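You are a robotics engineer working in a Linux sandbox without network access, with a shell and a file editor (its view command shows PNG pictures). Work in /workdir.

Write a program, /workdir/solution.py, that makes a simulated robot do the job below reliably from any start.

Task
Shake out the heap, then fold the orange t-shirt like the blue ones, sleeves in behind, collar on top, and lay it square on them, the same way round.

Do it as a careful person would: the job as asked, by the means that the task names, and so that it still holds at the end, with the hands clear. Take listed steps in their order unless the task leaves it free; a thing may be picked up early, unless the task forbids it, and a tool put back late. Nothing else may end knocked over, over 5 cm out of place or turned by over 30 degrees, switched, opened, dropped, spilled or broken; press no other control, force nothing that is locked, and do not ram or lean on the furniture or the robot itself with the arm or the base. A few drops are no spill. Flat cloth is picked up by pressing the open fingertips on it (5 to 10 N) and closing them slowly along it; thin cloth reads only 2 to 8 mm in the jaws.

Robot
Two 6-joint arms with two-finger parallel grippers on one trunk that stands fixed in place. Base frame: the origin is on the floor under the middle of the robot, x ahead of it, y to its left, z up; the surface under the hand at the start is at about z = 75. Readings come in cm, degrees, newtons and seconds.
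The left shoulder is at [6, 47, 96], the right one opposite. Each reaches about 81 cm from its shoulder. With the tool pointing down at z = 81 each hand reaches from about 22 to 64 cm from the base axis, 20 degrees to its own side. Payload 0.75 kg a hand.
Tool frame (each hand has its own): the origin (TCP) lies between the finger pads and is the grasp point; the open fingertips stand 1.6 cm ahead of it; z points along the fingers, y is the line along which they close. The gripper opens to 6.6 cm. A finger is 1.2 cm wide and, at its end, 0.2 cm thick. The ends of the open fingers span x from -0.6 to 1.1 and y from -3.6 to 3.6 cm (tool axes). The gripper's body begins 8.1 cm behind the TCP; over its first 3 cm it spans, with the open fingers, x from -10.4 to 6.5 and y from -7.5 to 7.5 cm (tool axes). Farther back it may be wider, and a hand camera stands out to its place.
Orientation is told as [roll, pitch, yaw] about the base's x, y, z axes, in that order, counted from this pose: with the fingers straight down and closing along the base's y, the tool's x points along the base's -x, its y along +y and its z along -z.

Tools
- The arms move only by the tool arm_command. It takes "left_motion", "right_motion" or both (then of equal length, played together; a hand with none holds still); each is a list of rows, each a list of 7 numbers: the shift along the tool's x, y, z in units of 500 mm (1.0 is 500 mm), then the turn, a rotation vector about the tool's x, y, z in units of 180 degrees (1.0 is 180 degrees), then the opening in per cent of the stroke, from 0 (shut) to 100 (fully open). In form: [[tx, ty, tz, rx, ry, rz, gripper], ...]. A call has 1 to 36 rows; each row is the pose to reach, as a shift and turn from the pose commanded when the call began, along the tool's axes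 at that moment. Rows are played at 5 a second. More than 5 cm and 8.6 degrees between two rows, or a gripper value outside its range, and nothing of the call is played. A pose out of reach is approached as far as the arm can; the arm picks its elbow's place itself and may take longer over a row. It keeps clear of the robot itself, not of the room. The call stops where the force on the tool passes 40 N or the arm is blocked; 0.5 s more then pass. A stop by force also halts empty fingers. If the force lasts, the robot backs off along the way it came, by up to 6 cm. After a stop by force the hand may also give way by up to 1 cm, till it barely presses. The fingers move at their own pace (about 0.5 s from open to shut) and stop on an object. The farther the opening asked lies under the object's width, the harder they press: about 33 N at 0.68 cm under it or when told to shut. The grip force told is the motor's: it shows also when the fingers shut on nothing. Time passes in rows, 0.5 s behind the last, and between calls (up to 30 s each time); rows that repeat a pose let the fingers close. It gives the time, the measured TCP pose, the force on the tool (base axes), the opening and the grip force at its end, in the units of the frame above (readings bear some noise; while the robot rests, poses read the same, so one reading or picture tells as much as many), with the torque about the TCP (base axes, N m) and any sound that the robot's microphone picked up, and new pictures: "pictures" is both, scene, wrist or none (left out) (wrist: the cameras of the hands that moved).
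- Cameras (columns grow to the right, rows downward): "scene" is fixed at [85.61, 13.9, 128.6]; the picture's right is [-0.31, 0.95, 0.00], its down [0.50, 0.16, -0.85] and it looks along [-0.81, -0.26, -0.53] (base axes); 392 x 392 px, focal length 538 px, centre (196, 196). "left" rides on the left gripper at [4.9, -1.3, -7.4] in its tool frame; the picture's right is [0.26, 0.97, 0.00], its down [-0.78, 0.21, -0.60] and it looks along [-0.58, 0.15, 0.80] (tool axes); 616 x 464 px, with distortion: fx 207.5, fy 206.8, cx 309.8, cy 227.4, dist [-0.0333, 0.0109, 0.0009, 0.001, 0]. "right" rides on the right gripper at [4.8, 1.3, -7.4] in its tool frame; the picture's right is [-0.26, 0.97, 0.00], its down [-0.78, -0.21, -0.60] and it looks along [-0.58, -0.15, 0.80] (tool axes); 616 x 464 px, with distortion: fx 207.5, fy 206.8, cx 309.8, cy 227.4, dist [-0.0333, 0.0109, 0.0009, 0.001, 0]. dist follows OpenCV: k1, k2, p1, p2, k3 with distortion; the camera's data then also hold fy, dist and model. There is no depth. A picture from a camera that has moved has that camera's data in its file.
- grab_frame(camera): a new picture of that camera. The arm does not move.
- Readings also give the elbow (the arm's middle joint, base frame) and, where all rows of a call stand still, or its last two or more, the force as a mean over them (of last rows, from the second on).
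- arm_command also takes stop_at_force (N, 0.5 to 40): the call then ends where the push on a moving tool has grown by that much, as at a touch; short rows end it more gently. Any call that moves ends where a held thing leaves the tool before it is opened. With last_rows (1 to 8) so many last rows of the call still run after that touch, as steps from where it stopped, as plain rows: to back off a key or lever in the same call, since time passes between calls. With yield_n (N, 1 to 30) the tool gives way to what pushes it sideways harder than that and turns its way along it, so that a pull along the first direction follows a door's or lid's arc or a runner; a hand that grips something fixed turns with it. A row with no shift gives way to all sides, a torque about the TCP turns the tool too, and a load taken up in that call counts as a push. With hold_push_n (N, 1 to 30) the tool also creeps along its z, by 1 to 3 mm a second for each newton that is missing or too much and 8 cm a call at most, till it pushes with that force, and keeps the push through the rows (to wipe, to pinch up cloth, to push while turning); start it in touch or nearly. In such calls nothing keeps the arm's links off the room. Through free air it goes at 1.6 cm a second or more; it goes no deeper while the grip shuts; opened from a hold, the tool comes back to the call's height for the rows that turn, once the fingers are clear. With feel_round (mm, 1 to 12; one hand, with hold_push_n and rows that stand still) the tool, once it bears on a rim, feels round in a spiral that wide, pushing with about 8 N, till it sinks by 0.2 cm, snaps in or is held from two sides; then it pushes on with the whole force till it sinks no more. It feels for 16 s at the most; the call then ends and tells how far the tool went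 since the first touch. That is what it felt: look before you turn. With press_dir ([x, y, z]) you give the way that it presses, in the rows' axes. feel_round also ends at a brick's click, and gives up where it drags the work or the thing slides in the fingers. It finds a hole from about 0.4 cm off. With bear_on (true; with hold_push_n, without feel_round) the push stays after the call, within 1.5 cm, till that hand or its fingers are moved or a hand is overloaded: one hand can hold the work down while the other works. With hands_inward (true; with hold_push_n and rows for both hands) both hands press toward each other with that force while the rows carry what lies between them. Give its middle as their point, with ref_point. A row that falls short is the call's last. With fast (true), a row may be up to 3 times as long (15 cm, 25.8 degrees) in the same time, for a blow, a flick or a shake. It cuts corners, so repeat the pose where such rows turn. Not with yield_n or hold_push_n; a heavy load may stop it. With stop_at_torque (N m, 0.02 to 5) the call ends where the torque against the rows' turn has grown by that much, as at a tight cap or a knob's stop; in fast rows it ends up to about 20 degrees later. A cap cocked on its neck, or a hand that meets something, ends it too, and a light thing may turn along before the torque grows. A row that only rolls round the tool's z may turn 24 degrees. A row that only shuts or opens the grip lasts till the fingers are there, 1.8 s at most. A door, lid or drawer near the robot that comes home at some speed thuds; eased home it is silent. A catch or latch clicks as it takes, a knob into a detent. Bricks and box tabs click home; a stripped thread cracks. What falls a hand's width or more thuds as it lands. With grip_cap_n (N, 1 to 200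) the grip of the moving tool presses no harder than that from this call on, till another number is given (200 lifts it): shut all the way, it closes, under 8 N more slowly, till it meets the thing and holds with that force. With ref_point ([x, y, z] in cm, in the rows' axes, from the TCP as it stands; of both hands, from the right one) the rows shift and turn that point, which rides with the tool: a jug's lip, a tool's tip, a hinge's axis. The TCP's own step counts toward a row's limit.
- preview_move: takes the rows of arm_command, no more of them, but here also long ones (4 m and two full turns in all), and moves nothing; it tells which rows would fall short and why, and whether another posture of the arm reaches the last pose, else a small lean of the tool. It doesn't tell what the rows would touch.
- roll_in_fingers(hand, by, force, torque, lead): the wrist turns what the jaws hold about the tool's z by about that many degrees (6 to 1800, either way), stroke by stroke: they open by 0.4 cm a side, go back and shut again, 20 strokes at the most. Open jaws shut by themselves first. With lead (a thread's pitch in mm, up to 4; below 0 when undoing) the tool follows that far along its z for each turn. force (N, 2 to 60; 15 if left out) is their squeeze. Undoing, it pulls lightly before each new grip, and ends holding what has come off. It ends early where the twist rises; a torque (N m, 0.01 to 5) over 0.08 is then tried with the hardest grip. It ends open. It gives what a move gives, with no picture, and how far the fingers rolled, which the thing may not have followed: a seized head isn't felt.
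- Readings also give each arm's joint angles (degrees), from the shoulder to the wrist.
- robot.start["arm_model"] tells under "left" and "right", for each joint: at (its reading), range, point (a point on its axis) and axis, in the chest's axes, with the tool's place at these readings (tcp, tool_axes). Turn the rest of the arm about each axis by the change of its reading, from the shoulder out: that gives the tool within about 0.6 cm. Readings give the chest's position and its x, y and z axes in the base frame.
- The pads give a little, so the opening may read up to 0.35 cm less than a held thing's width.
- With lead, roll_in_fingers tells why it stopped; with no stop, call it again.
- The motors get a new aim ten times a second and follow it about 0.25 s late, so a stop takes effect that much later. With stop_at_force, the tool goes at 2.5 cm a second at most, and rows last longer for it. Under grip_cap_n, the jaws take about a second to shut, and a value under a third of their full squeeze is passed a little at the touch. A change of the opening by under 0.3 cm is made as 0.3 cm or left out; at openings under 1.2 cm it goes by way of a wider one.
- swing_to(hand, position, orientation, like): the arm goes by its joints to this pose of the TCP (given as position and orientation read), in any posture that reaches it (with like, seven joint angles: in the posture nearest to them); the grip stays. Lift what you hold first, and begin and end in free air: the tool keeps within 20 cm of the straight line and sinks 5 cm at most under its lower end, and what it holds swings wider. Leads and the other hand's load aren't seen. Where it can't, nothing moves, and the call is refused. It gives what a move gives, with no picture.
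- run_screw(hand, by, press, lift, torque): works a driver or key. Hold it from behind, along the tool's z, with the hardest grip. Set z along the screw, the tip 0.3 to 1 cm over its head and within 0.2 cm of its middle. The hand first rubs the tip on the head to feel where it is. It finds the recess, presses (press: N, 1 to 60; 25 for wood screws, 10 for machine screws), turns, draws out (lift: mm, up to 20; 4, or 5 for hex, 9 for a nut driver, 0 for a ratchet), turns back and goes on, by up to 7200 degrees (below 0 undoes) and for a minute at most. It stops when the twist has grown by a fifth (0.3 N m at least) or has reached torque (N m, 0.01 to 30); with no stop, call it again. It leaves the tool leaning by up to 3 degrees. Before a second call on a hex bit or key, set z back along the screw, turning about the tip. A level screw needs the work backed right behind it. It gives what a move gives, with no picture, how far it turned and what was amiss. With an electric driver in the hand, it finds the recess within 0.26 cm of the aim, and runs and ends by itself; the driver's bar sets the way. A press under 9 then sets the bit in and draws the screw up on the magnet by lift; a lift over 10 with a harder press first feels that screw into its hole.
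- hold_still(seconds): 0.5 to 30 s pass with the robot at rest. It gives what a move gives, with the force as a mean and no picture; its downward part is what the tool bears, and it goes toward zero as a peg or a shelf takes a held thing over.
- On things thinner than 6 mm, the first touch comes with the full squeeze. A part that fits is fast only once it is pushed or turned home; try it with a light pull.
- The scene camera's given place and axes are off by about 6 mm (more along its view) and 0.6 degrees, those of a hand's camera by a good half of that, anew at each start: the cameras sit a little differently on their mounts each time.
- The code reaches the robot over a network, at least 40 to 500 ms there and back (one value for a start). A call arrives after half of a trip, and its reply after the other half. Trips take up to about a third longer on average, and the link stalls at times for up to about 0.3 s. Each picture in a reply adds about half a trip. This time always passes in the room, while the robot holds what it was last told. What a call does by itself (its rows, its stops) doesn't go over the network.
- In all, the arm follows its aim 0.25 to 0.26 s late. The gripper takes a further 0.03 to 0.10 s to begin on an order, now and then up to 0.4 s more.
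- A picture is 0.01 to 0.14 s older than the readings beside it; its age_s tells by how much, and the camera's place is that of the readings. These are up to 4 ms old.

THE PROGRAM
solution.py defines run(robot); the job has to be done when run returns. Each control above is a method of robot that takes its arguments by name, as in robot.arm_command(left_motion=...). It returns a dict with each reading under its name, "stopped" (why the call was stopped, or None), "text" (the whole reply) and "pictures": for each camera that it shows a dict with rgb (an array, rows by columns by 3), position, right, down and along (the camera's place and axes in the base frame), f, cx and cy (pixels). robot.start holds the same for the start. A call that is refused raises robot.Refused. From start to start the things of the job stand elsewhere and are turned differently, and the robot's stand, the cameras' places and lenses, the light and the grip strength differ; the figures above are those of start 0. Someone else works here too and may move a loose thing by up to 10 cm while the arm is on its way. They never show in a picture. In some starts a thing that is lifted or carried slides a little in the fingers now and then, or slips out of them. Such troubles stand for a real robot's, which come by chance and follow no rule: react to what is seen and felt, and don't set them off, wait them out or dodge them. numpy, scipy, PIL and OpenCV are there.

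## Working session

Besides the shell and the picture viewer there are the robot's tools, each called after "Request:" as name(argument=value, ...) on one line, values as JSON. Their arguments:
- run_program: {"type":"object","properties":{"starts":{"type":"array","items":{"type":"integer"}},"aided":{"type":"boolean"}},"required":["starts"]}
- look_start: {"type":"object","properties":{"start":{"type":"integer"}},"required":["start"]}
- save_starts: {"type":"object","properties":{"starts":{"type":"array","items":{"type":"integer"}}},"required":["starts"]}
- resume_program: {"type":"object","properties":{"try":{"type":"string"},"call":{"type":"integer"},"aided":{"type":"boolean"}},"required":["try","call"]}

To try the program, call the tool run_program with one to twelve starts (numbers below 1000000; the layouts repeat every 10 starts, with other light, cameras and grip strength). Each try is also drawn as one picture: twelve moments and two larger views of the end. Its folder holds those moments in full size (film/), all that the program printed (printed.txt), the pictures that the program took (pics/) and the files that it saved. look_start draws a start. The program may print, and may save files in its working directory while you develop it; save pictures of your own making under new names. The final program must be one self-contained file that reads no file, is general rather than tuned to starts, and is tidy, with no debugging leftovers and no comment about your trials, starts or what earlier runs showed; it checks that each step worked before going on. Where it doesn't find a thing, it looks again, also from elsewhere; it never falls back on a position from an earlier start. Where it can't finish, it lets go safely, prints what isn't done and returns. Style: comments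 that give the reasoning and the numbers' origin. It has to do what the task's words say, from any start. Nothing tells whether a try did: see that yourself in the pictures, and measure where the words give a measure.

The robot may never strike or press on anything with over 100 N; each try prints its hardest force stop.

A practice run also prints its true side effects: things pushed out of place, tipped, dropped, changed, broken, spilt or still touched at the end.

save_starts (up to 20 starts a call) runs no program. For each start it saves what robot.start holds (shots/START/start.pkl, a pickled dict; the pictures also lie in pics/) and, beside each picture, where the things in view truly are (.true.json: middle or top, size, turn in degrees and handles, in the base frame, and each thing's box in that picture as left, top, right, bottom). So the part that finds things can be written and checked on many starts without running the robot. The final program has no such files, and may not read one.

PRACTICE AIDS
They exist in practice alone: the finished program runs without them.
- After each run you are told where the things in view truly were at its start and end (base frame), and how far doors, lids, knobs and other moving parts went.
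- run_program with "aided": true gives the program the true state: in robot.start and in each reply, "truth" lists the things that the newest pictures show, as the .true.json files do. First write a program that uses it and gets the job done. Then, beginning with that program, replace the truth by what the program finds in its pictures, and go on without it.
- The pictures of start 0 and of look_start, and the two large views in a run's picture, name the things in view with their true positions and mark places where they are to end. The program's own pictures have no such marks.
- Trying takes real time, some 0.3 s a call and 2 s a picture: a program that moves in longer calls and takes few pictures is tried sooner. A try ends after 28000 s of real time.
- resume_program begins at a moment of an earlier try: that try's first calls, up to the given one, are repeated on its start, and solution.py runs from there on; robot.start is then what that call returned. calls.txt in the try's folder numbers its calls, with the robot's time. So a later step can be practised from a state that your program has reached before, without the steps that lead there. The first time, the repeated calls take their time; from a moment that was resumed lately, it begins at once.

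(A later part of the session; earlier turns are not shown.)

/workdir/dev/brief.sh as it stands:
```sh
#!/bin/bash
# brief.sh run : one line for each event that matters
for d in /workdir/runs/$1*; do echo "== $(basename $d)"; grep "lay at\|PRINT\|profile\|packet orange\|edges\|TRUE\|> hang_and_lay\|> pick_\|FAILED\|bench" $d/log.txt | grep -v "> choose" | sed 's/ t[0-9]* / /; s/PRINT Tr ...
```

Request:
run_program(starts=[40,41,42,43,44,45,46,47,48,49], aided=true)

```text
start 40: the program ran to its end; ended at 329 s after 155 calls; force stops 0; side effects: none; picture: runs/040_start40/film.png
truly, at the start (base frame, cm): orange t-shirt middle [41.2, -8.8, 77.1], its own corners (two of the hem, then the upper outer ends) [[38.5, -18.5, 75.2], [42.6, -15.2, 77.1], [52.8, -12.7, 75.3], [34.2, -1.7, 75.1]], the middle of its top edge [50.3, -8.3, 75.8], 27% lying open; folded blue t-shirt middle [42.1, -44.4, 78.0], turned -102.0 degrees; folded blue t-shirt middle [41.6, -46.0, 76.0], turned -105.0 degrees
truly, at the end (base frame, cm): orange t-shirt middle [41.0, -43.5, 80.5], its own corners (two of the hem, then the upper outer ends) [[49.9, -40.4, 80.1], [45.2, -46.6, 79.9], [44.9, -39.8, 80.7], [44.3, -46.4, 79.9]], the middle of its top edge [49.8, -45.5, 79.2], 27% lying open; folded blue t-shirt middle [42.1, -44.4, 78.0], turned -102.0 degrees; folded blue t-shirt middle [41.6, -46.0, 76.0], turned -105.0 degrees; test button middle [65.0, 12.0, 77.0], slid to -0.0 (shut 0.0, open 0.3); battery tester middle [69.0, 12.0, 76.5], turned -90.0 degrees; artificial plant middle [63.3, -61.6, 78.1], turned -129.0 degrees
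truly, parts that move: test button slides from 0 (shut) to 3 (open) mm: -0 at the start, -0 to -0 on the way, -0 at the end; charger switch slides from 0 (shut) to 14 (open) mm: 0 at the start, 0 to 0 on the way, 0 at the end; tester spring slides from 0 (shut) to 3 (open) mm: -0 at the start, -0 to -0 on the way, -0 at the end; green box lid turns from 0 (shut) to 115 (open) degrees: -0 at the start, -0 to -0 on the way, -0 at the end
real 1026 s, robot 328 s, 155 calls, 48 pictures

start 41: the program ran to its end; ended at 273 s after 161 calls; force stops 0; side effects: none; picture: runs/040_start41/film.png
truly, at the start (base frame, cm): orange t-shirt middle [41.1, -3.7, 77.1], its own corners (two of the hem, then the upper outer ends) [[35.8, -12.2, 75.2], [40.7, -10.2, 77.1], [51.2, -10.7, 75.3], [36.5, 5.1, 75.1]], the middle of its top edge [50.1, -5.7, 75.8], 27% lying open; folded blue t-shirt middle [42.7, -41.8, 78.0], turned -88.0 degrees; folded blue t-shirt middle [42.5, -42.6, 76.0], turned -91.0 degrees
truly, at the end (base frame, cm): orange t-shirt middle [41.4, -40.8, 80.6], its own corners (two of the hem, then the upper outer ends) [[46.9, -38.6, 80.1], [46.1, -41.9, 80.1], [43.9, -35.2, 81.6], [46.8, -39.6, 79.6]], the middle of its top edge [50.3, -41.2, 79.2], 27% lying open; folded blue t-shirt middle [42.7, -41.8, 78.0], turned -88.0 degrees; screwdriver middle [59.2, 26.3, 75.8], turned -70.0 degrees
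truly, parts that move: charger switch slides from 0 (shut) to 14 (open) mm: 0 at the start, 0 to 0 on the way, 0 at the end; test button slides from 0 (shut) to 3 (open) mm: -0 at the start, -0 to -0 on the way, -0 at the end; green box lid turns from 0 (shut) to 115 (open) degrees: -0 at the start, -0 to -0 on the way, -0 at the end
FAILED Trouble('the shirt does not lie square on the pile')
real 973 s, robot 273 s, 161 calls, 47 pictures

start 42: the program ran to its end; ended at 311 s after 155 calls; force stops 0; side effects: none; picture: runs/040_start42/film.png
truly, at the start (base frame, cm): orange t-shirt middle [39.3, 1.2, 77.1], its own corners (two of the hem, then the upper outer ends) [[36.9, -8.6, 75.2], [40.9, -5.2, 77.1], [51.1, -2.4, 75.3], [32.1, 8.1, 75.1]], the middle of its top edge [48.4, 2.0, 75.8], 27% lying open; test button middle [65.0, 22.0, 77.0], slid to -0.0 (shut 0.0, open 0.3); screwdriver middle [59.2, 36.3, 75.8], turned -70.0 degrees; folded blue t-shirt middle [42.5, -31.9, 78.0], turned -89.0 degrees; battery tester middle [69.0, 22.0, 76.5], turned -90.0 degrees; folded blue t-shirt middle [42.2, -32.8, 76.0], turned -91.0 degrees
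truly, at the end (base frame, cm): orange t-shirt middle [40.7, -30.7, 80.5], its own corners (two of the hem, then the upper outer ends) [[48.1, -26.9, 79.5], [43.0, -30.7, 79.8], [44.6, -26.6, 80.6], [46.2, -32.9, 79.5]], the middle of its top edge [50.1, -30.0, 79.2], 28% lying open; folded blue t-shirt middle [42.5, -31.9, 78.0], turned -89.0 degrees; folded blue t-shirt middle [42.2, -32.8, 76.0], turned -91.0 degrees
truly, parts that move: test button slides from 0 (shut) to 3 (open) mm: -0 at the start, -0 to -0 on the way, -0 at the end; charger switch slides from 0 (shut) to 14 (open) mm: 0 at the start, 0 to 0 on the way, 0 at the end; tester spring slides from 0 (shut) to 3 (open) mm: -0 at the start, -0 to -0 on the way, -0 at the end; green box lid turns from 0 (shut) to 115 (open) degrees: -0 at the start, -0 to -0 on the way, -0 at the end
real 994 s, robot 310 s, 155 calls, 48 pictures

start 43: the program ran to its end; ended at 310 s after 153 calls; force stops 0; side effects: none; picture: runs/040_start43/film.png
truly, at the start (base frame, cm): orange t-shirt middle [33.4, -1.8, 77.1], its own corners (two of the hem, then the upper outer ends) [[28.3, -10.4, 75.2], [33.1, -8.3, 77.1], [43.6, -8.6, 75.3], [28.6, 6.9, 75.1]], the middle of its top edge [42.4, -3.7, 75.8], 27% lying open; test button middle [55.0, 12.0, 77.0], slid to -0.0 (shut 0.0, open 0.3); screwdriver middle [49.2, 26.3, 75.8], turned -70.0 degrees; battery tester middle [59.0, 12.0, 76.5], turned -90.0 degrees; folded blue t-shirt middle [32.2, -45.7, 78.0], turned -82.0 degrees; folded blue t-shirt middle [32.2, -46.1, 76.0], turned -85.0 degrees
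truly, at the end (base frame, cm): orange t-shirt middle [30.2, -44.2, 80.4], its own corners (two of the hem, then the upper outer ends) [[34.9, -44.4, 79.8], [35.9, -49.3, 79.9], [33.1, -41.7, 80.0], [32.0, -36.8, 78.7]], the middle of its top edge [39.7, -43.1, 79.2], 31% lying open; folded blue t-shirt middle [32.2, -45.7, 78.0], turned -82.0 degrees; artificial plant middle [53.3, -61.6, 78.1], turned -129.0 degrees
truly, parts that move: test button slides from 0 (shut) to 3 (open) mm: -0 at the start, -0 to -0 on the way, -0 at the end; green box lid turns from 0 (shut) to 115 (open) degrees: -0 at the start, -0 to -0 on the way, -0 at the end; charger switch slides from 0 (shut) to 14 (open) mm: 0 at the start, 0 to 0 on the way, 0 at the end; tester needle turns from 0 (shut) to 85 (open) degrees: 0 at the start, 0 to 0 on the way, 0 at the end; tester spring slides from 0 (shut) to 3 (open) mm: -0 at the start, -0 to -0 on the way, -0 at the end
FAILED Trouble('the shirt does not lie square on the pile')
real 999 s, robot 309 s, 153 calls, 47 pictures

start 44: the program ran to its end; ended at 250 s after 146 calls; force stops 0; side effects: none; picture: runs/040_start44/film.png
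truly, at the start (base frame, cm): orange t-shirt middle [37.1, -12.4, 77.1], its own corners (two of the hem, then the upper outer ends) [[28.7, -17.7, 75.2], [33.9, -18.1, 77.1], [43.2, -23.1, 75.3], [36.8, -2.4, 75.1]], the middle of its top edge [44.3, -18.1, 75.8], 27% lying open; test button middle [60.0, 7.0, 77.0], slid to -0.0 (shut 0.0, open 0.3); folded blue t-shirt middle [37.6, -47.3, 78.0], turned -85.0 degrees; screwdriver middle [54.2, 21.3, 75.8], turned -70.0 degrees; folded blue t-shirt middle [37.6, -48.0, 76.0], turned -88.0 degrees; battery tester middle [64.0, 7.0, 76.5], turned -90.0 degrees
truly, at the end (base frame, cm): orange t-shirt middle [29.9, -5.0, 76.7], its own corners (two of the hem, then the upper outer ends) [[25.4, -5.8, 75.8], [25.9, -5.3, 75.8], [26.6, -9.5, 77.4], [26.5, -9.2, 75.7]], the middle of its top edge [21.2, -5.4, 75.2], 25% lying open; screwdriver middle [54.2, 21.3, 75.8], turned -70.0 degrees
truly, parts that move: test button slides from 0 (shut) to 3 (open) mm: -0 at the start, -0 to -0 on the way, -0 at the end; charger switch slides from 0 (shut) to 14 (open) mm: 0 at the start, 0 to 0 on the way, 0 at the end; green box lid turns from 0 (shut) to 115 (open) degrees: -0 at the start, -0 to -0 on the way, -0 at the end; tester spring slides from 0 (shut) to 3 (open) mm: -0 at the start, -0 to -0 on the way, -0 at the end; tester needle turns from 0 (shut) to 85 (open) degrees: 0 at the start, 0 to 0 on the way, 0 at the end; front charger spring slides from 0 (shut) to 3 (open) mm: -0 at the start, -0 to -0 on the way, -0 at the end; back charger spring slides from 0 (shut) to 3 (open) mm: -0 at the start, -0 to -0 on the way, -0 at the end
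FAILED Trouble('the shirt is not folded neatly')
real 856 s, robot 249 s, 146 calls, 45 pictures

start 45: the program ran to its end; ended at 488 s after 277 calls; force stops 0; side effects: none; picture: runs/040_start45/film.png
truly, at the start (base frame, cm): orange t-shirt middle [30.0, -9.9, 77.1], its own corners (two of the hem, then the upper outer ends) [[25.6, -18.9, 75.2], [30.3, -16.4, 77.1], [40.8, -15.8, 75.3], [24.5, -1.6, 75.1]], the middle of its top edge [39.1, -11.0, 75.8], 26% lying open; test button middle [55.0, 12.0, 77.0], slid to -0.0 (shut 0.0, open 0.3); battery tester middle [59.0, 12.0, 76.5], turned -90.0 degrees; screwdriver middle [49.2, 26.3, 75.8], turned -70.0 degrees; folded blue t-shirt middle [31.0, -44.5, 78.0], turned -94.0 degrees; folded blue t-shirt middle [30.7, -45.8, 76.0], turned -97.0 degrees; charger switch middle [65.0, 29.4, 77.9], slid to 0.0 (shut 0.0, open 1.4); rechargeable battery middle [73.0, 13.4, 75.9], turned -84.0 degrees; battery charger middle [68.0, 27.0, 76.9], turned -90.0 degrees; green box lid middle [74.7, 13.0, 77.8], turned to -0.0 degrees (shut 0.0, open 115.0)
truly, at the end (base frame, cm): orange t-shirt middle [40.3, -5.1, 75.8], its own corners (two of the hem, then the upper outer ends) [[21.9, -10.4, 75.7], [28.0, 3.7, 75.2], [48.0, -10.9, 76.5], [47.9, -1.6, 77.2]], the middle of its top edge [55.6, -5.3, 75.2], 56% lying open; test button middle [55.0, 12.0, 77.0], slid to -0.0 (shut 0.0, open 0.3); folded blue t-shirt middle [31.0, -44.5, 78.0], turned -94.0 degrees; screwdriver middle [49.2, 26.3, 75.8], turned -70.0 degrees; folded blue t-shirt middle [30.7, -45.8, 76.0], turned -97.0 degrees; battery tester middle [59.0, 12.0, 76.5], turned -90.0 degrees
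truly, parts that move: test button slides from 0 (shut) to 3 (open) mm: -0 at the start, -0 to -0 on the way, -0 at the end; charger switch slides from 0 (shut) to 14 (open) mm: 0 at the start, 0 to 0 on the way, 0 at the end; green box lid turns from 0 (shut) to 115 (open) degrees: -0 at the start, -0 to -0 on the way, -0 at the end; tester needle turns from 0 (shut) to 85 (open) degrees: 0 at the start, 0 to 0 on the way, 0 at the end; tester spring slides from 0 (shut) to 3 (open) mm: -0 at the start, -0 to -0 on the way, -0 at the end
FAILED Trouble('the strip is not straight')
real 1485 s, robot 487 s, 277 calls, 71 pictures

start 46: the program ran to its end; ended at 258 s after 149 calls; force stops 0; side effects: none; picture: runs/040_start46/film.png
truly, at the start (base frame, cm): orange t-shirt middle [47.7, 0.0, 77.1], its own corners (two of the hem, then the upper outer ends) [[38.9, -4.8, 75.2], [44.2, -5.5, 77.1], [53.1, -11.0, 75.3], [48.0, 10.0, 75.1]], the middle of its top edge [54.6, -6.1, 75.8], 27% lying open; folded blue t-shirt middle [41.9, -31.6, 78.0], turned -86.0 degrees; folded blue t-shirt middle [41.8, -32.4, 76.0], turned -89.0 degrees; test button middle [65.0, 22.0, 77.0], slid to -0.0 (shut 0.0, open 0.3); screwdriver middle [59.2, 36.3, 75.8], turned -70.0 degrees
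truly, at the end (base frame, cm): orange t-shirt middle [31.6, -0.9, 76.5], its own corners (two of the hem, then the upper outer ends) [[24.8, -5.0, 75.5], [26.6, 0.1, 76.1], [30.8, -4.8, 77.1], [30.8, -8.4, 76.1]], the middle of its top edge [22.8, -2.5, 76.1], 26% lying open; folded blue t-shirt middle [41.9, -31.6, 78.0], turned -86.0 degrees; folded blue t-shirt middle [41.8, -32.4, 76.0], turned -89.0 degrees
truly, parts that move: test button slides from 0 (shut) to 3 (open) mm: -0 at the start, -0 to -0 on the way, -0 at the end; tester spring slides from 0 (shut) to 3 (open) mm: -0 at the start, -0 to -0 on the way, -0 at the end; green box lid turns from 0 (shut) to 115 (open) degrees: -0 at the start, -0 to -0 on the way, -0 at the end
FAILED Trouble('the shirt is not folded neatly')
real 938 s, robot 258 s, 149 calls, 45 pictures

start 47: the program ran to its end; ended at 218 s after 132 calls; force stops 0; side effects: bear tee is still touched; picture: runs/040_start47/film.png
truly, at the start (base frame, cm): orange t-shirt middle [36.0, -2.5, 77.1], its own corners (two of the hem, then the upper outer ends) [[29.5, -10.1, 75.2], [34.6, -8.8, 77.1], [44.9, -10.9, 75.3], [32.7, 7.0, 75.1]], the middle of its top edge [44.5, -5.8, 75.8], 26% lying open; test button middle [55.0, 12.0, 77.0], slid to -0.0 (shut 0.0, open 0.3); folded blue t-shirt middle [37.8, -41.3, 78.0], turned -79.0 degrees; folded blue t-shirt middle [37.8, -41.6, 76.0], turned -82.0 degrees; battery tester middle [59.0, 12.0, 76.5], turned -90.0 degrees; screwdriver middle [49.2, 26.3, 75.8], turned -70.0 degrees; charger switch middle [65.0, 29.4, 77.9], slid to 0.0 (shut 0.0, open 1.4); rechargeable battery middle [72.9, 13.4, 75.9], turned -84.0 degrees; battery charger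 middle [68.0, 27.0, 76.9], turned -90.0 degrees
truly, at the end (base frame, cm): orange t-shirt middle [28.0, -6.7, 76.3], its own corners (two of the hem, then the upper outer ends) [[23.1, -14.0, 76.1], [25.1, -5.3, 76.0], [25.7, -9.4, 75.9], [25.3, -6.8, 75.5]], the middle of its top edge [18.1, -8.1, 75.3], 30% lying open; folded blue t-shirt middle [37.8, -41.3, 78.0], turned -79.0 degrees; test button middle [55.0, 12.0, 77.0], slid to -0.0 (shut 0.0, open 0.3); folded blue t-shirt middle [37.8, -41.6, 76.0], turned -82.0 degrees
truly, parts that move: test button slides from 0 (shut) to 3 (open) mm: -0 at the start, -0 to -0 on the way, -0 at the end; charger switch slides from 0 (shut) to 14 (open) mm: 0 at the start, 0 to 0 on the way, 0 at the end; green box lid turns from 0 (shut) to 115 (open) degrees: -0 at the start, -0 to -0 on the way, -0 at the end; tester needle turns from 0 (shut) to 85 (open) degrees: 0 at the start, 0 to 0 on the way, 0 at the end; tester spring slides from 0 (shut) to 3 (open) mm: -0 at the start, -0 to -0 on the way, -0 at the end
FAILED Trouble('the shirt is not folded neatly')
real 840 s, robot 218 s, 132 calls, 41 pictures

start 48: the program ran to its end; ended at 258 s after 153 calls; force stops 0; side effects: none; picture: runs/040_start48/film.png
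truly, at the start (base frame, cm): orange t-shirt middle [49.6, 5.9, 77.1], its own corners (two of the hem, then the upper outer ends) [[43.7, -2.2, 75.2], [48.7, -0.6, 77.1], [59.2, -1.8, 75.3], [45.6, 15.0, 75.1]], the middle of its top edge [58.4, 3.2, 75.8], 26% lying open; folded blue t-shirt middle [42.2, -33.2, 78.0], turned -83.0 degrees; folded blue t-shirt middle [42.2, -33.7, 76.0], turned -86.0 degrees; test button middle [65.0, 22.0, 77.0], slid to -0.0 (shut 0.0, open 0.3)
truly, at the end (base frame, cm): orange t-shirt middle [40.5, -31.6, 80.5], its own corners (two of the hem, then the upper outer ends) [[45.4, -25.5, 80.3], [44.8, -32.0, 79.8], [41.9, -32.4, 80.6], [42.6, -25.0, 79.7]], the middle of its top edge [49.4, -30.1, 79.2], 28% lying open; folded blue t-shirt middle [42.2, -33.2, 78.0], turned -83.0 degrees
truly, parts that move: test button slides from 0 (shut) to 3 (open) mm: -0 at the start, -0 to -0 on the way, -0 at the end; tester spring slides from 0 (shut) to 3 (open) mm: -0 at the start, -0 to -0 on the way, -0 at the end; green box lid turns from 0 (shut) to 115 (open) degrees: -0 at the start, -0 to -0 on the way, -0 at the end
FAILED Trouble('the shirt does not lie square on the pile')
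real 915 s, robot 258 s, 153 calls, 47 pictures

start 49: the program ran to its end; ended at 250 s after 140 calls; force stops 0; side effects: none; picture: runs/040_start49/film.png
truly, at the start (base frame, cm): orange t-shirt middle [36.6, -18.4, 77.1], its own corners (two of the hem, then the upper outer ends) [[29.4, -25.4, 75.2], [34.6, -24.7, 77.1], [44.7, -27.7, 75.3], [34.2, -8.8, 75.1]], the middle of its top edge [44.7, -22.6, 75.8], 27% lying open; folded blue t-shirt middle [32.3, -52.3, 78.0], turned -81.0 degrees; folded blue t-shirt middle [32.3, -52.7, 76.0], turned -84.0 degrees; test button middle [55.0, 2.0, 77.0], slid to -0.0 (shut 0.0, open 0.3); tester spring middle [57.6, 4.5, 77.5], slid to -0.0 (shut 0.0, open 0.3); screwdriver middle [49.2, 16.3, 75.8], turned -70.0 degrees; battery tester middle [59.0, 2.0, 76.5], turned -90.0 degrees
truly, at the end (base frame, cm): orange t-shirt middle [26.8, -10.4, 76.6], its own corners (two of the hem, then the upper outer ends) [[22.2, -13.1, 75.8], [22.7, -6.9, 76.1], [24.0, -13.0, 76.8], [20.2, -9.1, 75.4]], the middle of its top edge [25.3, -10.2, 78.6], 26% lying open; test button middle [55.0, 2.0, 77.0], slid to -0.0 (shut 0.0, open 0.3); screwdriver middle [49.2, 16.3, 75.8], turned -70.0 degrees; folded blue t-shirt middle [32.3, -52.3, 78.0], turned -81.0 degrees
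truly, parts that move: test button slides from 0 (shut) to 3 (open) mm: -0 at the start, -0 to -0 on the way, -0 at the end; tester spring slides from 0 (shut) to 3 (open) mm: -0 at the start, -0 to -0 on the way, -0 at the end; green box lid turns from 0 (shut) to 115 (open) degrees: -0 at the start, -0 to -0 on the way, -0 at the end; charger switch slides from 0 (shut) to 14 (open) mm: 0 at the start, 0 to 0 on the way, 0 at the end; front charger spring slides from 0 (shut) to 3 (open) mm: -0 at the start, -0 to -0 on the way, -0 at the end
FAILED Trouble('the shirt is not folded neatly')
real 858 s, robot 249 s, 140 calls, 41 pictures
```

```bash
cd /workdir; dev/brief.sh 040 170; cat dev/dbg.py
```

```text
== 040_start40

#24 bench [42.5 0. ]
#36 [55.6 -5.2] a57 s23 o0.23 w22.2 up 0 sh 0 hem 0 -> HEAP
#65 [47.8 6.4] a31 s43 o0.57 w16.1 up 0 sh 1 hem 0 -> HANG
#82 [60. 0.7] a2 s111 o0.95 w0.9 up 0 sh 1 hem 1
#118 profile 6.8/-7.2 6.8/-7.7 6.7/-7.5 6.4/-8.0 6.2/-8.2 5.7/-8.7 5.6/-9.0 u -34.7..0.1
#132 packet orange [32. -0.9] a-173 size [17.8 15.2] top 3.0 star [-4.1 -0.5] fill 0.93
#153 packet orange [ 42.2 -43.4] a-11 size [17.1 15.3] top 6.5 star [-4.1 -0.7] fill 0.92
#153 edges [-0.9 1.1 -0.2 0.7] turn 3
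#153 TRUE corners [[6.8, 8.3], [-7.2, 7.9], [-8.3, -6.4], [7.4, -6.5]] neck [7.8 0.5] top 83.4 pile seen [0.5 0.2] -2
== 040_start41

#24 bench [42. 0.]
#36 [47.4 0. ] a44 s24 o0.25 w20.2 up 0 sh 0 hem 0 -> HEAP
#65 [47.1 6.5] a30 s46 o0.58 w15.3 up 0 sh 1 hem 0 -> HANG
#82 [59.4 0.5] a3 s106 o0.94 w1.1 up 0 sh 1 hem 1
#126 profile 6.5/-7.8 6.7/-7.7 6.7/-7.5 6.7/-7.5 6.6/-7.1 6.2/-5.8 5.7/-7.1 u -34.5..-0.2
#140 packet orange [31.8 -1.4] a-173 size [17. 14.3] top 3.0 star [-3.4 -0.6] fill 0.94
#161 packet orange [ 42. -40.1] a5 size [17.3 14.2] top 6.5 star [-3.8 -0.9] fill 0.95
#161 edges [-0.9 2.2 -0.3 0.6] turn 4
#161 TRUE corners [[7.5, -6.1], [7.1, 8.6], [-8.6, 7.5], [-8.3, -5.9]] neck [7.6 0.3] top 83.0 pile seen [0. 0.6] -0
#161 FAILED the shirt does not lie square on the pile
#161 PRINT FAILED Trouble('the shirt does not lie square on the pile')
== 040_start42

#24 bench [42.5 0. ]
#36 [53.4 6. ] a61 s23 o0.24 w22.1 up 0 sh 0 hem 0 -> HEAP
#65 [47.7 6.3] a29 s43 o0.57 w15.8 up 0 sh 1 hem 0 -> HANG
#82 [59.8 0.1] a3 s107 o0.94 w1.1 up 0 sh 1 hem 1
#118 profile 7.1/-7.8 7.5/-7.7 7.4/-7.5 7.4/-7.6 7.1/-7.8 6.1/-7.7 5.4/-7.6 u -34.5..0.2
#132 packet orange [31.7 -2.2] a-171 size [18.2 15.2] top 3.0 star [-3.6 -0.2] fill 0.94
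#153 packet orange [ 41.8 -30.5] a3 size [18.2 15.3] top 6.5 star [-3.7 -0.6] fill 0.93
#153 edges [-1.7 1.8 -0.2 1.5] turn 4
#153 TRUE corners [[6.8, -6.1], [6.4, 9.1], [-8.6, 7.8], [-9.7, -6.0]] neck [7.6 1.8] top 82.9 pile seen [ 0.3 -0.2] -2
== 040_start43

#24 bench [39. -5.]
#36 [39.4 1.5] a45 s24 o0.26 w20.3 up 0 sh 0 hem 0 -> HEAP
#65 [45.8 3.9] a37 s73 o0.72 w12.3 up 0 sh 1 hem 0 -> HANG
#82 [56.3 -4.9] a2 s116 o0.96 w0.8 up 0 sh 1 hem 1
#118 profile 6.6/-8.4 7.0/-8.2 7.1/-7.3 7.3/-6.7 8.1/-6.2 8.6/-5.4 8.9/-5.3 u -33.7..-0.0
#132 packet orange [29.1 -4.8] a-178 size [17. 16.6] top 2.5 star [-3.3 1.3] fill 0.93
#153 packet orange [ 30.6 -43.8] a8 size [17.9 17. ] top 6.0 star [-3.5 0.2] fill 0.95
#153 edges [-1.5 1.3 -0.3 2.4] turn 2
#153 TRUE corners [[7.4, -6.2], [6.9, 10.0], [-8.9, 9.0], [-8.6, -6.5]] neck [7.8 1.5] top 82.6 pile seen [-0.5 0.3] -2
#153 FAILED the shirt does not lie square on the pile
#153 PRINT FAILED Trouble('the shirt does not lie square on the pile')
== 040_start44

#24 bench [40. -3.]
#36 [38.3 -1.8] a45 s23 o0.27 w18.8 up 0 sh 0 hem 0 -> HEAP
#65 [45.9 3.9] a29 s47 o0.58 w14.2 up 0 sh 1 hem 0 -> HANG
#82 [57.2 -2.8] a2 s100 o0.93 w1.7 up 0 sh 1 hem 1
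#132 profile 6.9/-7.3 6.7/-7.7 6.5/-8.3 5.7/-7.9 5.1/-7.1 4.3/-6.7 3.6/-6.4 u -34.8..-0.6
#146 packet orange [29.4 -5.1] a-173 size [16.6 13.8] top 3.5 star [-3.5 0.1] fill 0.95
#146 FAILED the shirt is not folded neatly
#146 PRINT FAILED Trouble('the shirt is not folded neatly')
== 040_start45

#24 bench [38.5 -5. ]
#36 [43.7 -8.5] a48 s23 o0.24 w22.6 up 0 sh 0 hem 0 -> HEAP
#65 [17.7 10.6] a122 s30 o0.56 w11.1 up 0 sh 0 hem 0 -> HEAP
#94 [35. 8.] a56 s46 o0.59 w10.2 up 0 sh 1 hem 0 -> HANG
#112 [56.9 -4.8] a-4 s51 o0.69 w9.5 up 0 sh 0 hem 0 -> HEAP
#141 [17.4 -4.4] a180 s72 o0.75 w9.1 up 1 sh 0 hem 1 -> HANG
#158 [55.1 -5. ] a-1 s87 o0.90 w5.4 up 0 sh 1 hem 1 -> HANG
#175 [55.6 -7.7] a-6 s82 o0.88 w6.8 up 0 sh 1 hem 1 -> HANG
#192 [56.1 -2.4] a7 s85 o0.88 w7.1 up 0 sh 1 hem 1 -> HANG
#209 [57.3 -6.3] a-8 s81 o0.87 w7.0 up 0 sh 1 hem 1 -> HEAP
#238 [45.4 3.7] a37 s68 o0.65 w13.5 up 0 sh 1 hem 0 -> HANG
#255 [55.7 -5. ] a-1 s106 o0.95 w1.7 up 0 sh 1 hem 1
#277 profile 5.7/-8.1 6.4/-8.0 6.3/-7.7 6.4/-8.0 8.7/-8.3 9.6/-8.6 6.9/-8.7 u -34.1..0.1
#277 FAILED the strip is not straight
#277 PRINT FAILED Trouble('the strip is not straight')
== 040_start46

#24 bench [42. 0.]
#36 [49.6 10.6] a42 s24 o0.25 w20.3 up 0 sh 0 hem 0 -> HEAP
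#65 [47.2 6.3] a30 s41 o0.57 w15.5 up 0 sh 1 hem 0 -> HANG
#82 [59. 0.1] a2 s108 o0.95 w2.2 up 0 sh 1 hem 1 -> HANG
#99 [59.4 0.2] a2 s106 o0.94 w1.2 up 0 sh 1 hem 1
#135 profile 6.7/-7.1 7.3/-6.9 7.2/-6.6 7.0/-7.1 6.5/-6.9 5.8/-7.2 5.3/-7.3 u -35.2..-0.9
#149 packet orange [31.1 -1.1] a-165 size [17.1 13.7] top 3.0 star [-4.3 0.1] fill 0.94
#149 FAILED the shirt is not folded neatly
#149 PRINT FAILED Trouble('the shirt is not folded neatly')
== 040_start47

#24 bench [39. -4.]
#36 [43.2 -0.7] a34 s24 o0.26 w20.1 up 0 sh 0 hem 0 -> HEAP
#65 [43.9 2.5] a32 s45 o0.59 w12.5 up 0 sh 1 hem 0 -> HANG
#82 [55.7 -3.2] a4 s110 o0.95 w2.0 up 0 sh 1 hem 1
#118 profile 6.7/-6.3 6.9/-7.7 6.9/-7.6 6.5/-8.0 6.2/-8.2 5.6/-8.5 5.2/-8.8 u -34.6..0.3
#132 packet orange [26.8 -7.3] a-166 size [19.5 15.8] top 2.5 star [-3.4 -0.8] fill 0.91
#132 FAILED the shirt is not folded neatly
#132 PRINT FAILED Trouble('the shirt is not folded neatly')
== 040_start48

#24 bench [42.5 0. ]
#36 [64.9 5.8] a39 s22 o0.25 w22.7 up 0 sh 0 hem 0 -> HEAP
#65 [49.5 8.1] a36 s61 o0.63 w16.5 up 0 sh 1 hem 0 -> HANG
#82 [58.9 0.2] a-0 s105 o0.94 w2.1 up 0 sh 1 hem 1
#118 profile 7.1/-7.7 7.7/-7.7 7.7/-7.3 7.5/-7.3 7.1/-7.5 6.7/-7.5 6.5/-7.7 u -34.5..0.1
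#132 packet orange [31.2 0.1] a-179 size [17. 15.2] top 3.5 star [-3.5 -0.5] fill 0.94
#153 packet orange [ 41.9 -31.5] a13 size [17.5 15.8] top 6.5 star [-3.6 -0.7] fill 0.92
#153 edges [-0.9 1.5 -0.2 2.5] turn 8
#153 TRUE corners [[7.9, -4.9], [6.5, 10.4], [-7.5, 7.9], [-8.8, -6.0]] neck [7.5 2.2] top 83.0 pile seen [ 0.7 -0.1] -1
#153 FAILED the shirt does not lie square on the pile
#153 PRINT FAILED Trouble('the shirt does not lie square on the pile')
== 040_start49

#24 bench [ 37. -11.]
#36 [ 44.3 -17.2] a29 s23 o0.25 w19.8 up 0 sh 0 hem 0 -> HEAP
#65 [41.3 -5.2] a30 s45 o0.63 w9.7 up 0 sh 1 hem 0 -> HANG
#82 [ 55.1 -10.5] a1 s113 o0.95 w0.9 up 0 sh 1 hem 1
#126 profile 7.2/-8.3 7.4/-8.4 7.3/-8.1 7.4/-8.0 7.5/-7.7 7.6/-7.3 7.4/-7.0 u -34.3..-0.0
#140 packet orange [ 27.9 -10.2] a179 size [15. 16.2] top 2.0 star [-1.6 -0.4] fill 0.94
#140 FAILED the shirt is not folded neatly
#140 PRINT FAILED Trouble('the shirt is not folded neatly')
# dbg.py runprefix "selector(list of entries)" cols px/cm [window]  -> pics/a.png ; one group of pictures for each start
exec(open('/workdir/dev/common.py').read())
def render(d,e,log,arms,s,win):
    if 'im' in e:
        H=int(win[0]*2*s); return cv2.resize(e['im'],(int(H*e['im'].shape[1]/e['im'].shape[0]),H),interpolation=cv2.INTER_AREA)[:,:int(win[1]*2*s)]
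    V=[]
    for i in e['views']:
        l=log[i]; pic=dict(l['pic']); pic['rgb']=cv2.imdecode(pic['rgb'],1); a=arms[l['cam']]
        V.append(View(pic,a,np.radians(l['read'][l['cam']+'_joint angles'])[a.joints]))
    S=Sight(V,e['height']); m=S.piece(e.get('colour','orange'))
    c=(MAP.xy[m].min(0)+MAP.xy[m].max(0))/2 if m.any() else np.array([42.,-5])
    g=Grid((c[0]-win[0],c[0]+win[0]),(c[1]-win[1],c[1]+win[1]),s); o=mosaic(V[-1:] if ONE else V,g,e['height']); ticks(o,g); outline_on(o,g,m)
    t=e['truth']; row=28
    if t and 'own_corners' in t:
        for k,p in enumerate(t['own_corners']): dot_on(o,g,p,r=2,text=str(k))
        dot_on(o,g,t['neck'],(255,0,255),2)
    for k in e.get('marks',[]):
        if 'poly' in k: poly_on(o,g,k['poly'],(255,255,0))
        if 'line' in k: poly_on(o,g,k['line'],(255,255,255),False); [dot_on(o,g,p,(255,255,255),2) for p in k['line']]
        if 'text' in k: cv2.putText(o,k['text'],(3,row),0,0.42,(255,255,255),1); row+=13
    return o
ONE=os.environ.get('ONE')
ims=[];lab=[]; s=float(sys.argv[4]); win=eval(sys.argv[5]) if len(sys.argv)>5 else (22,25)
for pre in sys.argv[1].split(','):
  for d in sorted(glob.glob('/workdir/runs/%s*'%pre),key=lambda d:(d.split('_start')[0],int(d.split('start')[-1]))):
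    if not os.path.exists(d+'/dbg.pkl'): continue
    D=pickle.load(open(d+'/dbg.pkl','rb')); log=pickle.load(open(d+'/log.pkl','rb')); arms=new_arms()
    for h,e in pickle.load(open(d+'/cal.pkl','rb')).items(): arms[h].errors=e
    T=lambda *tags:[e for e in D if any(t in e['tag'] for t in tags)]
    for e in eval(sys.argv[2]):
        ims.append(render(d,e,log,arms,s,win)); lab.append('%s #%d %s'%(d.split('start')[-1],e['call'],e['tag']))
cv2.imwrite('/workdir/pics/a.png',sheet(ims,int(sys.argv[3]),labels=lab)); print(len(ims))
```

```bash
cd /workdir; python dev/dbg.py 040 "[e for e in D if e['tag']=='packet orange' and e['height']<4][:1]" 5 11 "(13,13)"; cp pics/a.png pics/b.png;  python dev/dbg.py 040 "[e for e in D if e['tag']=='fold_sides' or e['tag']=='fold_in'][-1:]" 5 7 "(20,18)"
```

```text
9
10
```

View /workdir/pics/b.png

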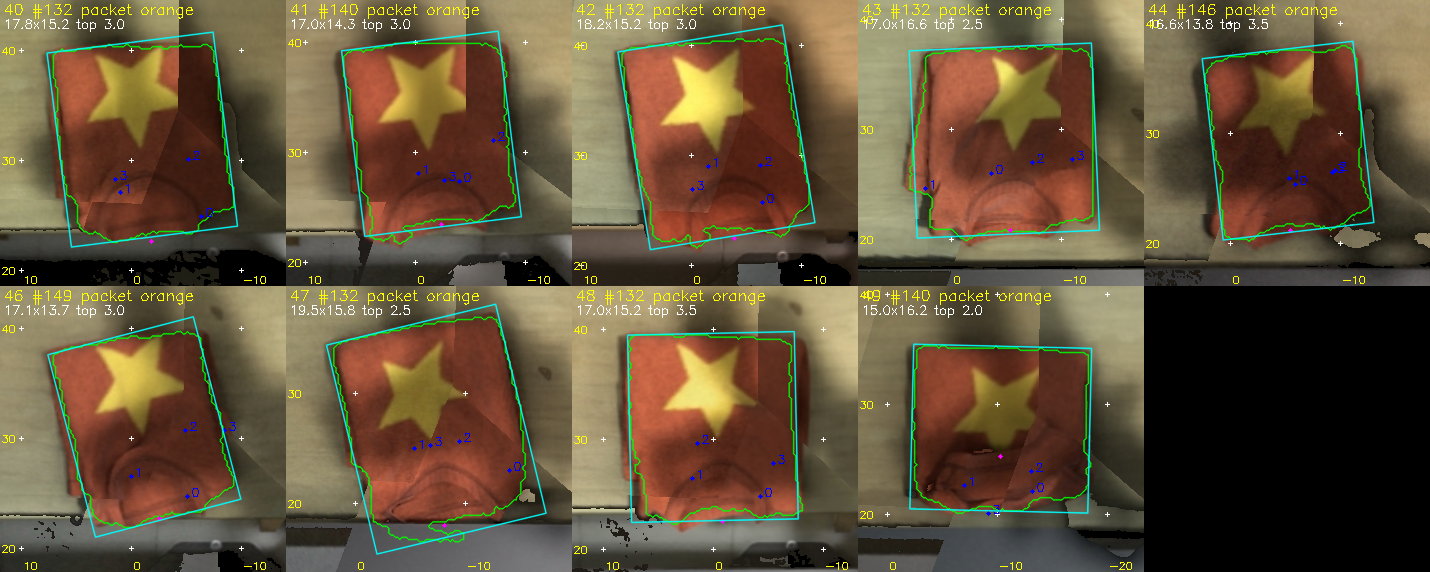

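View /workdir/pics/a.png

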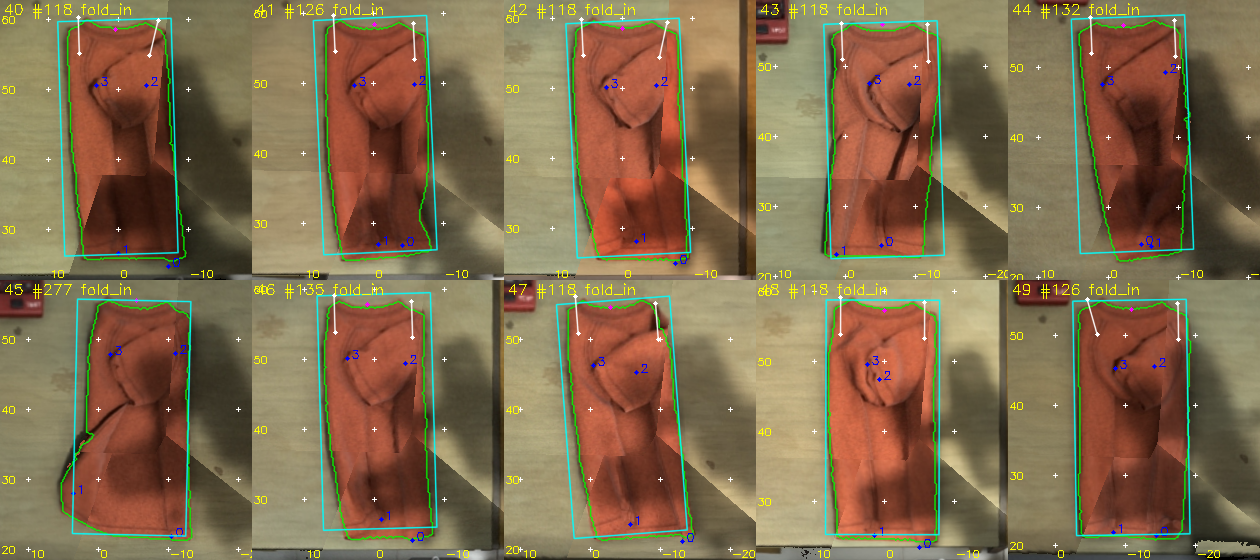

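```bash
cd /workdir; for d in runs/036*; do echo "== $d"; grep "profile\|packet orange\|edges\|TRUE" $d/log.txt | head -5 | cut -c1-170; done; diff src_v2/50_job.py src/50_job.py | head -150
```

```text
== runs/036_start30
#126 t233 profile 7.3/-7.6 7.7/-7.7 7.5/-7.3 7.3/-6.9 7.0/-6.5 6.6/-6.4 6.3/-6.3 u -34.2..-0.5
#140 t263 packet orange [32.8  0.8] angle -179 size [15.2 15.4] top 3.0 star [-2.   0.2] fill 0.93
#161 t316 packet orange [ 43.4 -44.7] angle -17 size [17.8 15.6] top 6.5 star [-3.  -0.2] fill 0.93
#161 t316 edges [ 0.1  0.1  1.6 -0.4] turn -4
#161 t316 TRUE corners [[10.0, 7.2], [-5.8, 7.1], [-8.9, -6.0], [8.5, -8.3]] neck [ 9.8 -1.6] top 83.0 pile seen [ 0.5 -0.1] -1
== runs/036_start31
#126 t231 profile 6.9/-7.9 7.0/-8.3 7.0/-8.2 7.1/-7.9 6.8/-6.9 6.2/-6.0 5.8/-5.1 u -34.8..-0.7
#140 t256 packet orange [30.1 -1.3] angle -176 size [16.4 15.4] top 3.0 star [-4.2  0.2] fill 0.92
#161 t307 packet orange [ 43.3 -41.3] angle -11 size [16.6 15.5] top 6.5 star [-4.3 -0.1] fill 0.94
#161 t307 edges [ 0.2 -0.2  0.6  0.2] turn -11
#161 t307 TRUE corners [[9.3, 5.2], [-5.2, 9.3], [-8.7, -4.9], [6.2, -8.6]] neck [ 8.2 -2. ] top 82.8 pile seen [0.1 0.5] -2
== runs/036_start32
#329 t537 profile 7.2/-7.8 7.3/-7.6 7.5/-7.3 7.0/-7.0 7.1/-7.0 6.9/-7.1 6.9/-6.9 u -34.7..0.3
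#343 t558 packet orange [31.4 -1.7] angle -176 size [17.5 15.5] top 2.5 star [-4.  -0.2] fill 0.92
#364 t608 packet orange [ 42.4 -32.7] angle -11 size [17.5 16.3] top 6.0 star [-4.1 -0.4] fill 0.93
#364 t608 edges [-1.4 -0.9  0.5 -0.6] turn -9
#364 t608 TRUE corners [[8.9, 5.3], [-6.7, 8.1], [-10.2, -6.1], [5.3, -9.6]] neck [ 7.7 -2.8] top 83.2 pile seen [ 0.3 -0.3] -3
== runs/036_start33
#139 t234 profile 6.7/-8.0 7.1/-8.1 7.7/-7.9 7.7/-8.1 7.1/-7.9 6.3/-6.9 5.4/-6.4 u -34.6..-0.2
#153 t257 packet orange [26.  -5.3] angle -174 size [19.8 15.8] top 2.5 star [-3.5 -0.7] fill 0.94
#256 t432 profile 6.4/-8.4 6.8/-8.0 7.2/-7.6 7.6/-7.6 7.4/-7.4 7.2/-7.4 6.6/-7.4 u -34.5..-0.3
#270 t454 packet orange [26.8 -4.4] angle -176 size [18.4 16. ] top 2.0 star [-2.9 -0.8] fill 0.95
#291 t502 packet orange [ 32.7 -45.8] angle 6 size [18.5 16.1] top 5.5 star [-3.1 -1. ] fill 0.94
== runs/036_start34
#126 t237 profile 6.7/-7.5 7.0/-7.8 7.0/-7.8 6.7/-8.3 6.7/-7.9 6.0/-7.2 6.0/-7.0 u -34.6..-0.7
#140 t268 packet orange [27.6 -3.2] angle 180 size [18.2 15. ] top 2.5 star [-3.3 -0.2] fill 0.94
#161 t320 packet orange [ 37.6 -46.6] angle 1 size [17.7 16.4] top 6.0 star [-3.4 -0.8] fill 0.91
#161 t320 edges [-0.   0.9  0.8  1. ] turn -1
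#161 t320 TRUE corners [[8.2, -6.7], [8.8, 9.1], [-6.5, 8.3], [-8.5, -5.8]] neck [8.9 0.1] top 83.0 pile seen [-0.4 -0.4] -3
== runs/036_start35
#139 t270 profile 6.6/-7.4 7.2/-7.4 7.5/-7.1 7.7/-7.1 7.1/-6.7 6.3/-5.9 6.1/-5.1 u -34.4..-0.1
#153 t297 packet orange [26.2 -4.2] angle -174 size [20.7 16.1] top 2.5 star [-3.9 -0. ] fill 0.89
#272 t532 profile 6.2/-7.4 6.3/-7.9 6.5/-7.9 6.3/-8.1 6.4/-7.4 6.2/-7.0 6.2/-6.8 u -34.3..-0.2
#286 t559 packet orange [26.1 -5.8] angle -171 size [19.9 14.9] top 3.0 star [-4.4 -0.5] fill 0.89
#389 t764 profile 6.5/-7.9 7.1/-7.7 7.4/-7.2 7.5/-7.2 7.5/-7.3 7.4/-7.4 6.7/-7.3 u -34.2..-0.1
== runs/036_start36
#118 t233 profile 5.7/-7.3 5.9/-7.2 5.7/-6.8 5.7/-6.8 5.4/-6.6 5.8/-7.2 5.8/-7.4 u -34.3..0.4
#132 t260 packet orange [32.1 -1.9] angle -168 size [16.3 13.9] top 3.0 star [-3.9  0. ] fill 0.90
#235 t465 profile 6.5/-7.9 6.7/-7.1 6.8/-6.4 7.0/-5.6 7.4/-5.4 8.0/-6.6 8.1/-6.9 u -33.3..0.0
#249 t492 packet orange [30.3  0.8] angle 173 size [16.8 16.8] top 2.5 star [-4.2  0.2] fill 0.81
#352 t704 profile 6.3/-7.7 7.1/-7.5 7.3/-7.1 7.5/-7.0 6.8/-7.0 6.0/-6.8 5.7/-6.7 u -34.4..-0.2
== runs/036_start37
#126 t233 profile 7.2/-7.0 7.9/-7.8 8.1/-7.7 8.1/-7.7 7.9/-7.5 7.4/-7.1 6.7/-7.1 u -34.4..-0.3
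#140 t258 packet orange [27.5 -4.5] angle -173 size [16.2 16.3] top 2.5 star [-2.  -0.5] fill 0.90
#161 t309 packet orange [ 38.3 -41.9] angle 1 size [18.  17.1] top 6.0 star [-3.2 -0.7] fill 0.95
#161 t309 edges [-0.3 -0.9  1.6  0.4] turn -6
#161 t309 TRUE corners [[6.6, -9.4], [10.3, 6.3], [-6.2, 9.1], [-8.4, -6.7]] neck [ 9.3 -1.9] top 82.6 pile seen [-0.3 -0.4] -4
== runs/036_start38
== runs/036_start39
#139 t227 profile 6.7/-8.5 7.2/-8.5 7.2/-8.2 7.0/-8.4 7.0/-7.8 6.9/-6.6 6.6/-5.8 u -33.6..0.2
#250 t406 profile 7.3/-8.3 7.0/-8.2 6.8/-8.0 6.9/-7.7 6.5/-7.7 6.2/-7.2 5.6/-7.0 u -34.3..-0.2
#264 t428 packet orange [ 24.9 -10.4] angle -175 size [15.7 15.7] top 2.5 star [-1.2 -0.9] fill 0.92
#284 t472 packet orange [ 33.5 -51.4] angle 9 size [18.6 16.5] top 6.5 star [-2.1 -1.5] fill 0.90
#284 t472 edges [0.3 1.1 2.2 1.5] turn 3
13d12
< END_LEAN = 10
17a17,18
> OVERHANG = 1.0      # of the collar's tips over the hem; let go, they slide 1 cm more
> STROKE_OUT = 1.5
18a20,24
> ATTEMPTS = 6
> 
> # The outlines to be expected with the sleeves folded in, and then the hem's corners too.
> SLEEVES_IN = mirror([(0, 4.2), (-1.6, HALF), (-18, HALF), (-LENGTH, 12.4)])
> STRIP = mirror([(0, 4.2), (-1.6, HALF), (-LENGTH, HEM_HALF)])
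37a44,91
> def aloft(hand, centre, aside, height, lean, yaw=None):
>     """A holding pose, so far to the hand's own side of a place, leaning toward the other hand."""
>     inward = -90 * SIDE[hand]
>     return tip_pose(at(centre + [0, SIDE[hand] * aside], height),
>                     attitude(inward if yaw is None else yaw, lean, inward))
> 
> 
> def span(points, low, high):
>     """Middle and half width, along v, of the (u, v) points between these two u."""
>     across = points[(points[:, 0] > low) & (points[:, 0] < high), 1]
>     if not len(across):
>         raise Trouble("the shirt has not stayed flat")
>     return (across.max() + across.min()) / 2, np.ptp(across) / 2
> 
> 
> @dataclass(frozen=True)
> class Fold:
>     """A point of a side's edge and where it has to go, as (u, v), and how high on the way."""
>     edge: np.ndarray
>     end: tuple
>     apex: float
> 
> 
> def side_folds(frame, mask):
>     """The next fold on each side of this outline: its sleeve, or else its hem's corner.
> 
>     An edge that lay at v comes to lie at 2 * half - v, and the fold's loop and
>     the bite take up some more.
>     """
>     points, folds = frame.local(outline(mask)), []
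>     middle, half = span(points, -2 * LENGTH, -24)
>     low = points[points[:, 0] < -24]
>     for side in (1, -1):
>         tip = points[(side * points[:, 1] - 0.1 * points[:, 0]).argmax()]
>         if side * tip[1] > 15:
>             folds.append(Fold(tip, (tip[0], side * (2 * HALF + 3.1) - tip[1]), 9))
>         # Nearer in, the corner has come over with the sleeve; a pinch would only roll the strip.
>         elif half + side * middle > 10:
>             # The whole fingertip has to come on the cloth, so 2.5 cm up from the corner.
>             corner = low[(side * low[:, 1] - 0.5 * low[:, 0]).argmax()]
>             above = low[np.abs(low[:, 0] - corner[0] - 2.5) < 1]
>             edge = above[(side * above[:, 1]).argmax()] if len(above) else corner
>             across = half - side * middle
>             wanted = min(HEM_HALF, 2 * HALF - across) if across <= 10 else HEM_HALF
>             folds.append(Fold(edge, (2.8 - LENGTH, side * (2 * wanted + 1.2 - 12.4)), 4))
>     return folds
> 
> 
45a100
>         self.step = "finding the shirt and the pile"
78a134,135
>         # The shirt lands within 1.5 cm of its aim, and at the collar a finger goes 1 cm beyond it.
>         margin = np.where(Lay.EDGE[:, 0] > -2, 3.0, 2.2)
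81c138
<             cramped = np.maximum(2.2 - MAP.sample(hands.room, centre + edge), 0)
---
>             cramped = np.maximum(margin - MAP.sample(hands.room, centre + edge), 0)
88,89c145,146
<         # Nearer than x = 38, the robot's stand is in the way of the hands at the hem.
<         self.bench = min((np.array([x, y], float) for x in np.arange(38, 46, 0.5) for y in range(-14, 15)),
---
>         # Nearer than x = 37, the robot's stand is in the way of the hands at the hem.
>         self.bench = min((np.array([x, y], float) for x in np.arange(37, 46, 0.5) for y in range(-14, 15)),
148,153c205,207
<             for hand in sorted(HANDS, key=lambda h: -SIDE[h] * (end - self.shirt)[1]):
<                 try:
<                     stance = self.hands.stance(hand, end_bite(mask, end), height=self.floor(end))
<                 except OutOfReach:
<                     continue
<                 return hand, self.hands.pinch({hand: stance}, clearance=7, alone=True)[hand]
---
>             with contextlib.suppress(OutOfReach):
>                 return self.pinch_end(sorted(HANDS, key=lambda h: -SIDE[h] * (end - self.shirt)[1]),
>                                       end_bite(mask, end))
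156,160c210,221
<     def aloft(self, hand, dx, dy, height, lean, yaw=None):
<         """A holding pose over the bench; dy counts toward the hand's own side."""
<         inward = -90 * SIDE[hand]
<         return tip_pose(at(self.bench + [dx, SIDE[hand] * dy], height),
<                         attitude(inward if yaw is None else yaw, lean, inward))
---
>     def pinch_end(self, choice, bite):
>         """Take a bite with the first of these hands that reaches it; give that hand and its pose."""
>         for hand in choice:
>             with contextlib.suppress(OutOfReach):
>                 stance = self.hands.stance(hand, bite, height=self.floor(bite.edge))
>                 return hand, self.hands.pinch({hand: stance}, clearance=7, alone=True)[hand]
>         raise OutOfReach(f"no hand can pinch at {np.round(bite.edge)}")
> 
>     @property
>     def lane(self):
>         """Middle of the line across the table on which the shirt is trailed; both hands reach it."""
>         return np.array([self.bench[0] - 6, self.bench[1] / 3])
163,164c224,228
<         """Shake the shirt by one point and lay its lowest end out toward the other hand."""
<         hands, other = self.hands, OTHER[hand]
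---
>         """Shake the shirt by one point and lay its lowest end out toward the other hand.
> 
>         Gives a bite on that end, and its distance from the holding hand.
>         """
>         hands, other, lane = self.hands, OTHER[hand], self.lane
166c230
<         hands.carry({hand: [held.moved(15 * UP), self.aloft(hand, -6, 0, 47, 45)]})
---
>         hands.carry({hand: [held.moved(15 * UP), aloft(hand, lane, 0, 47, 45)]})
168,170c232,234
<         hands.carry({hand: [self.aloft(hand, -6, *row) for row in
<                             ((-11, 45, 55), (-10, 39, 50), (19, 17, 30))]}, step=3.5, rest=1)
<         spot = self.bench + [-6, SIDE[other] * 12]
---
>         hands.carry({hand: [aloft(hand, lane, *row) for row in ((-11, 45, 55), (-10, 39, 50), (19, 17, 30))]},
>                     step=3.5, rest=1)
>         spot = lane + [0, SIDE[other] * 12]
191c255
<         self.shirt = self.bench + [-4, 0]
---
>         self.shirt = self.lane
198c262
<             hands.carry({hand: [self.aloft(hand, -6, 21, 8, 30)]})
---
>             hands.carry({hand: [aloft(hand, self.lane, 19, 6, 30)]})
200c264
<             hand, held = other, hands.pinch({other: hands.stance(other, bite)}, alone=True)[other]
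---
>             hand, held = self.pinch_end([other, hand], bite)
206c270
<         hands.carry({h: [self.aloft(h, -2, 17.5, 33, 45)] for h in HANDS})
---
>         hands.carry({h: [aloft(h, self.bench - [2, 0], 17.5, 33, 45)] for h in HANDS})
208c272
<         hands.carry({h: [self.aloft(h, dx, 17.5, height, 30) for dx, height in
---
>         hands.carry({h: [aloft(h, self.bench + [dx, 0], 17.5, height, 30) for dx, height in
212c276
<     def hang_and_lay(self, lay, u, v, outward):
---
>     def hang_and_lay(self, lay, centre, u, v, outward):
```

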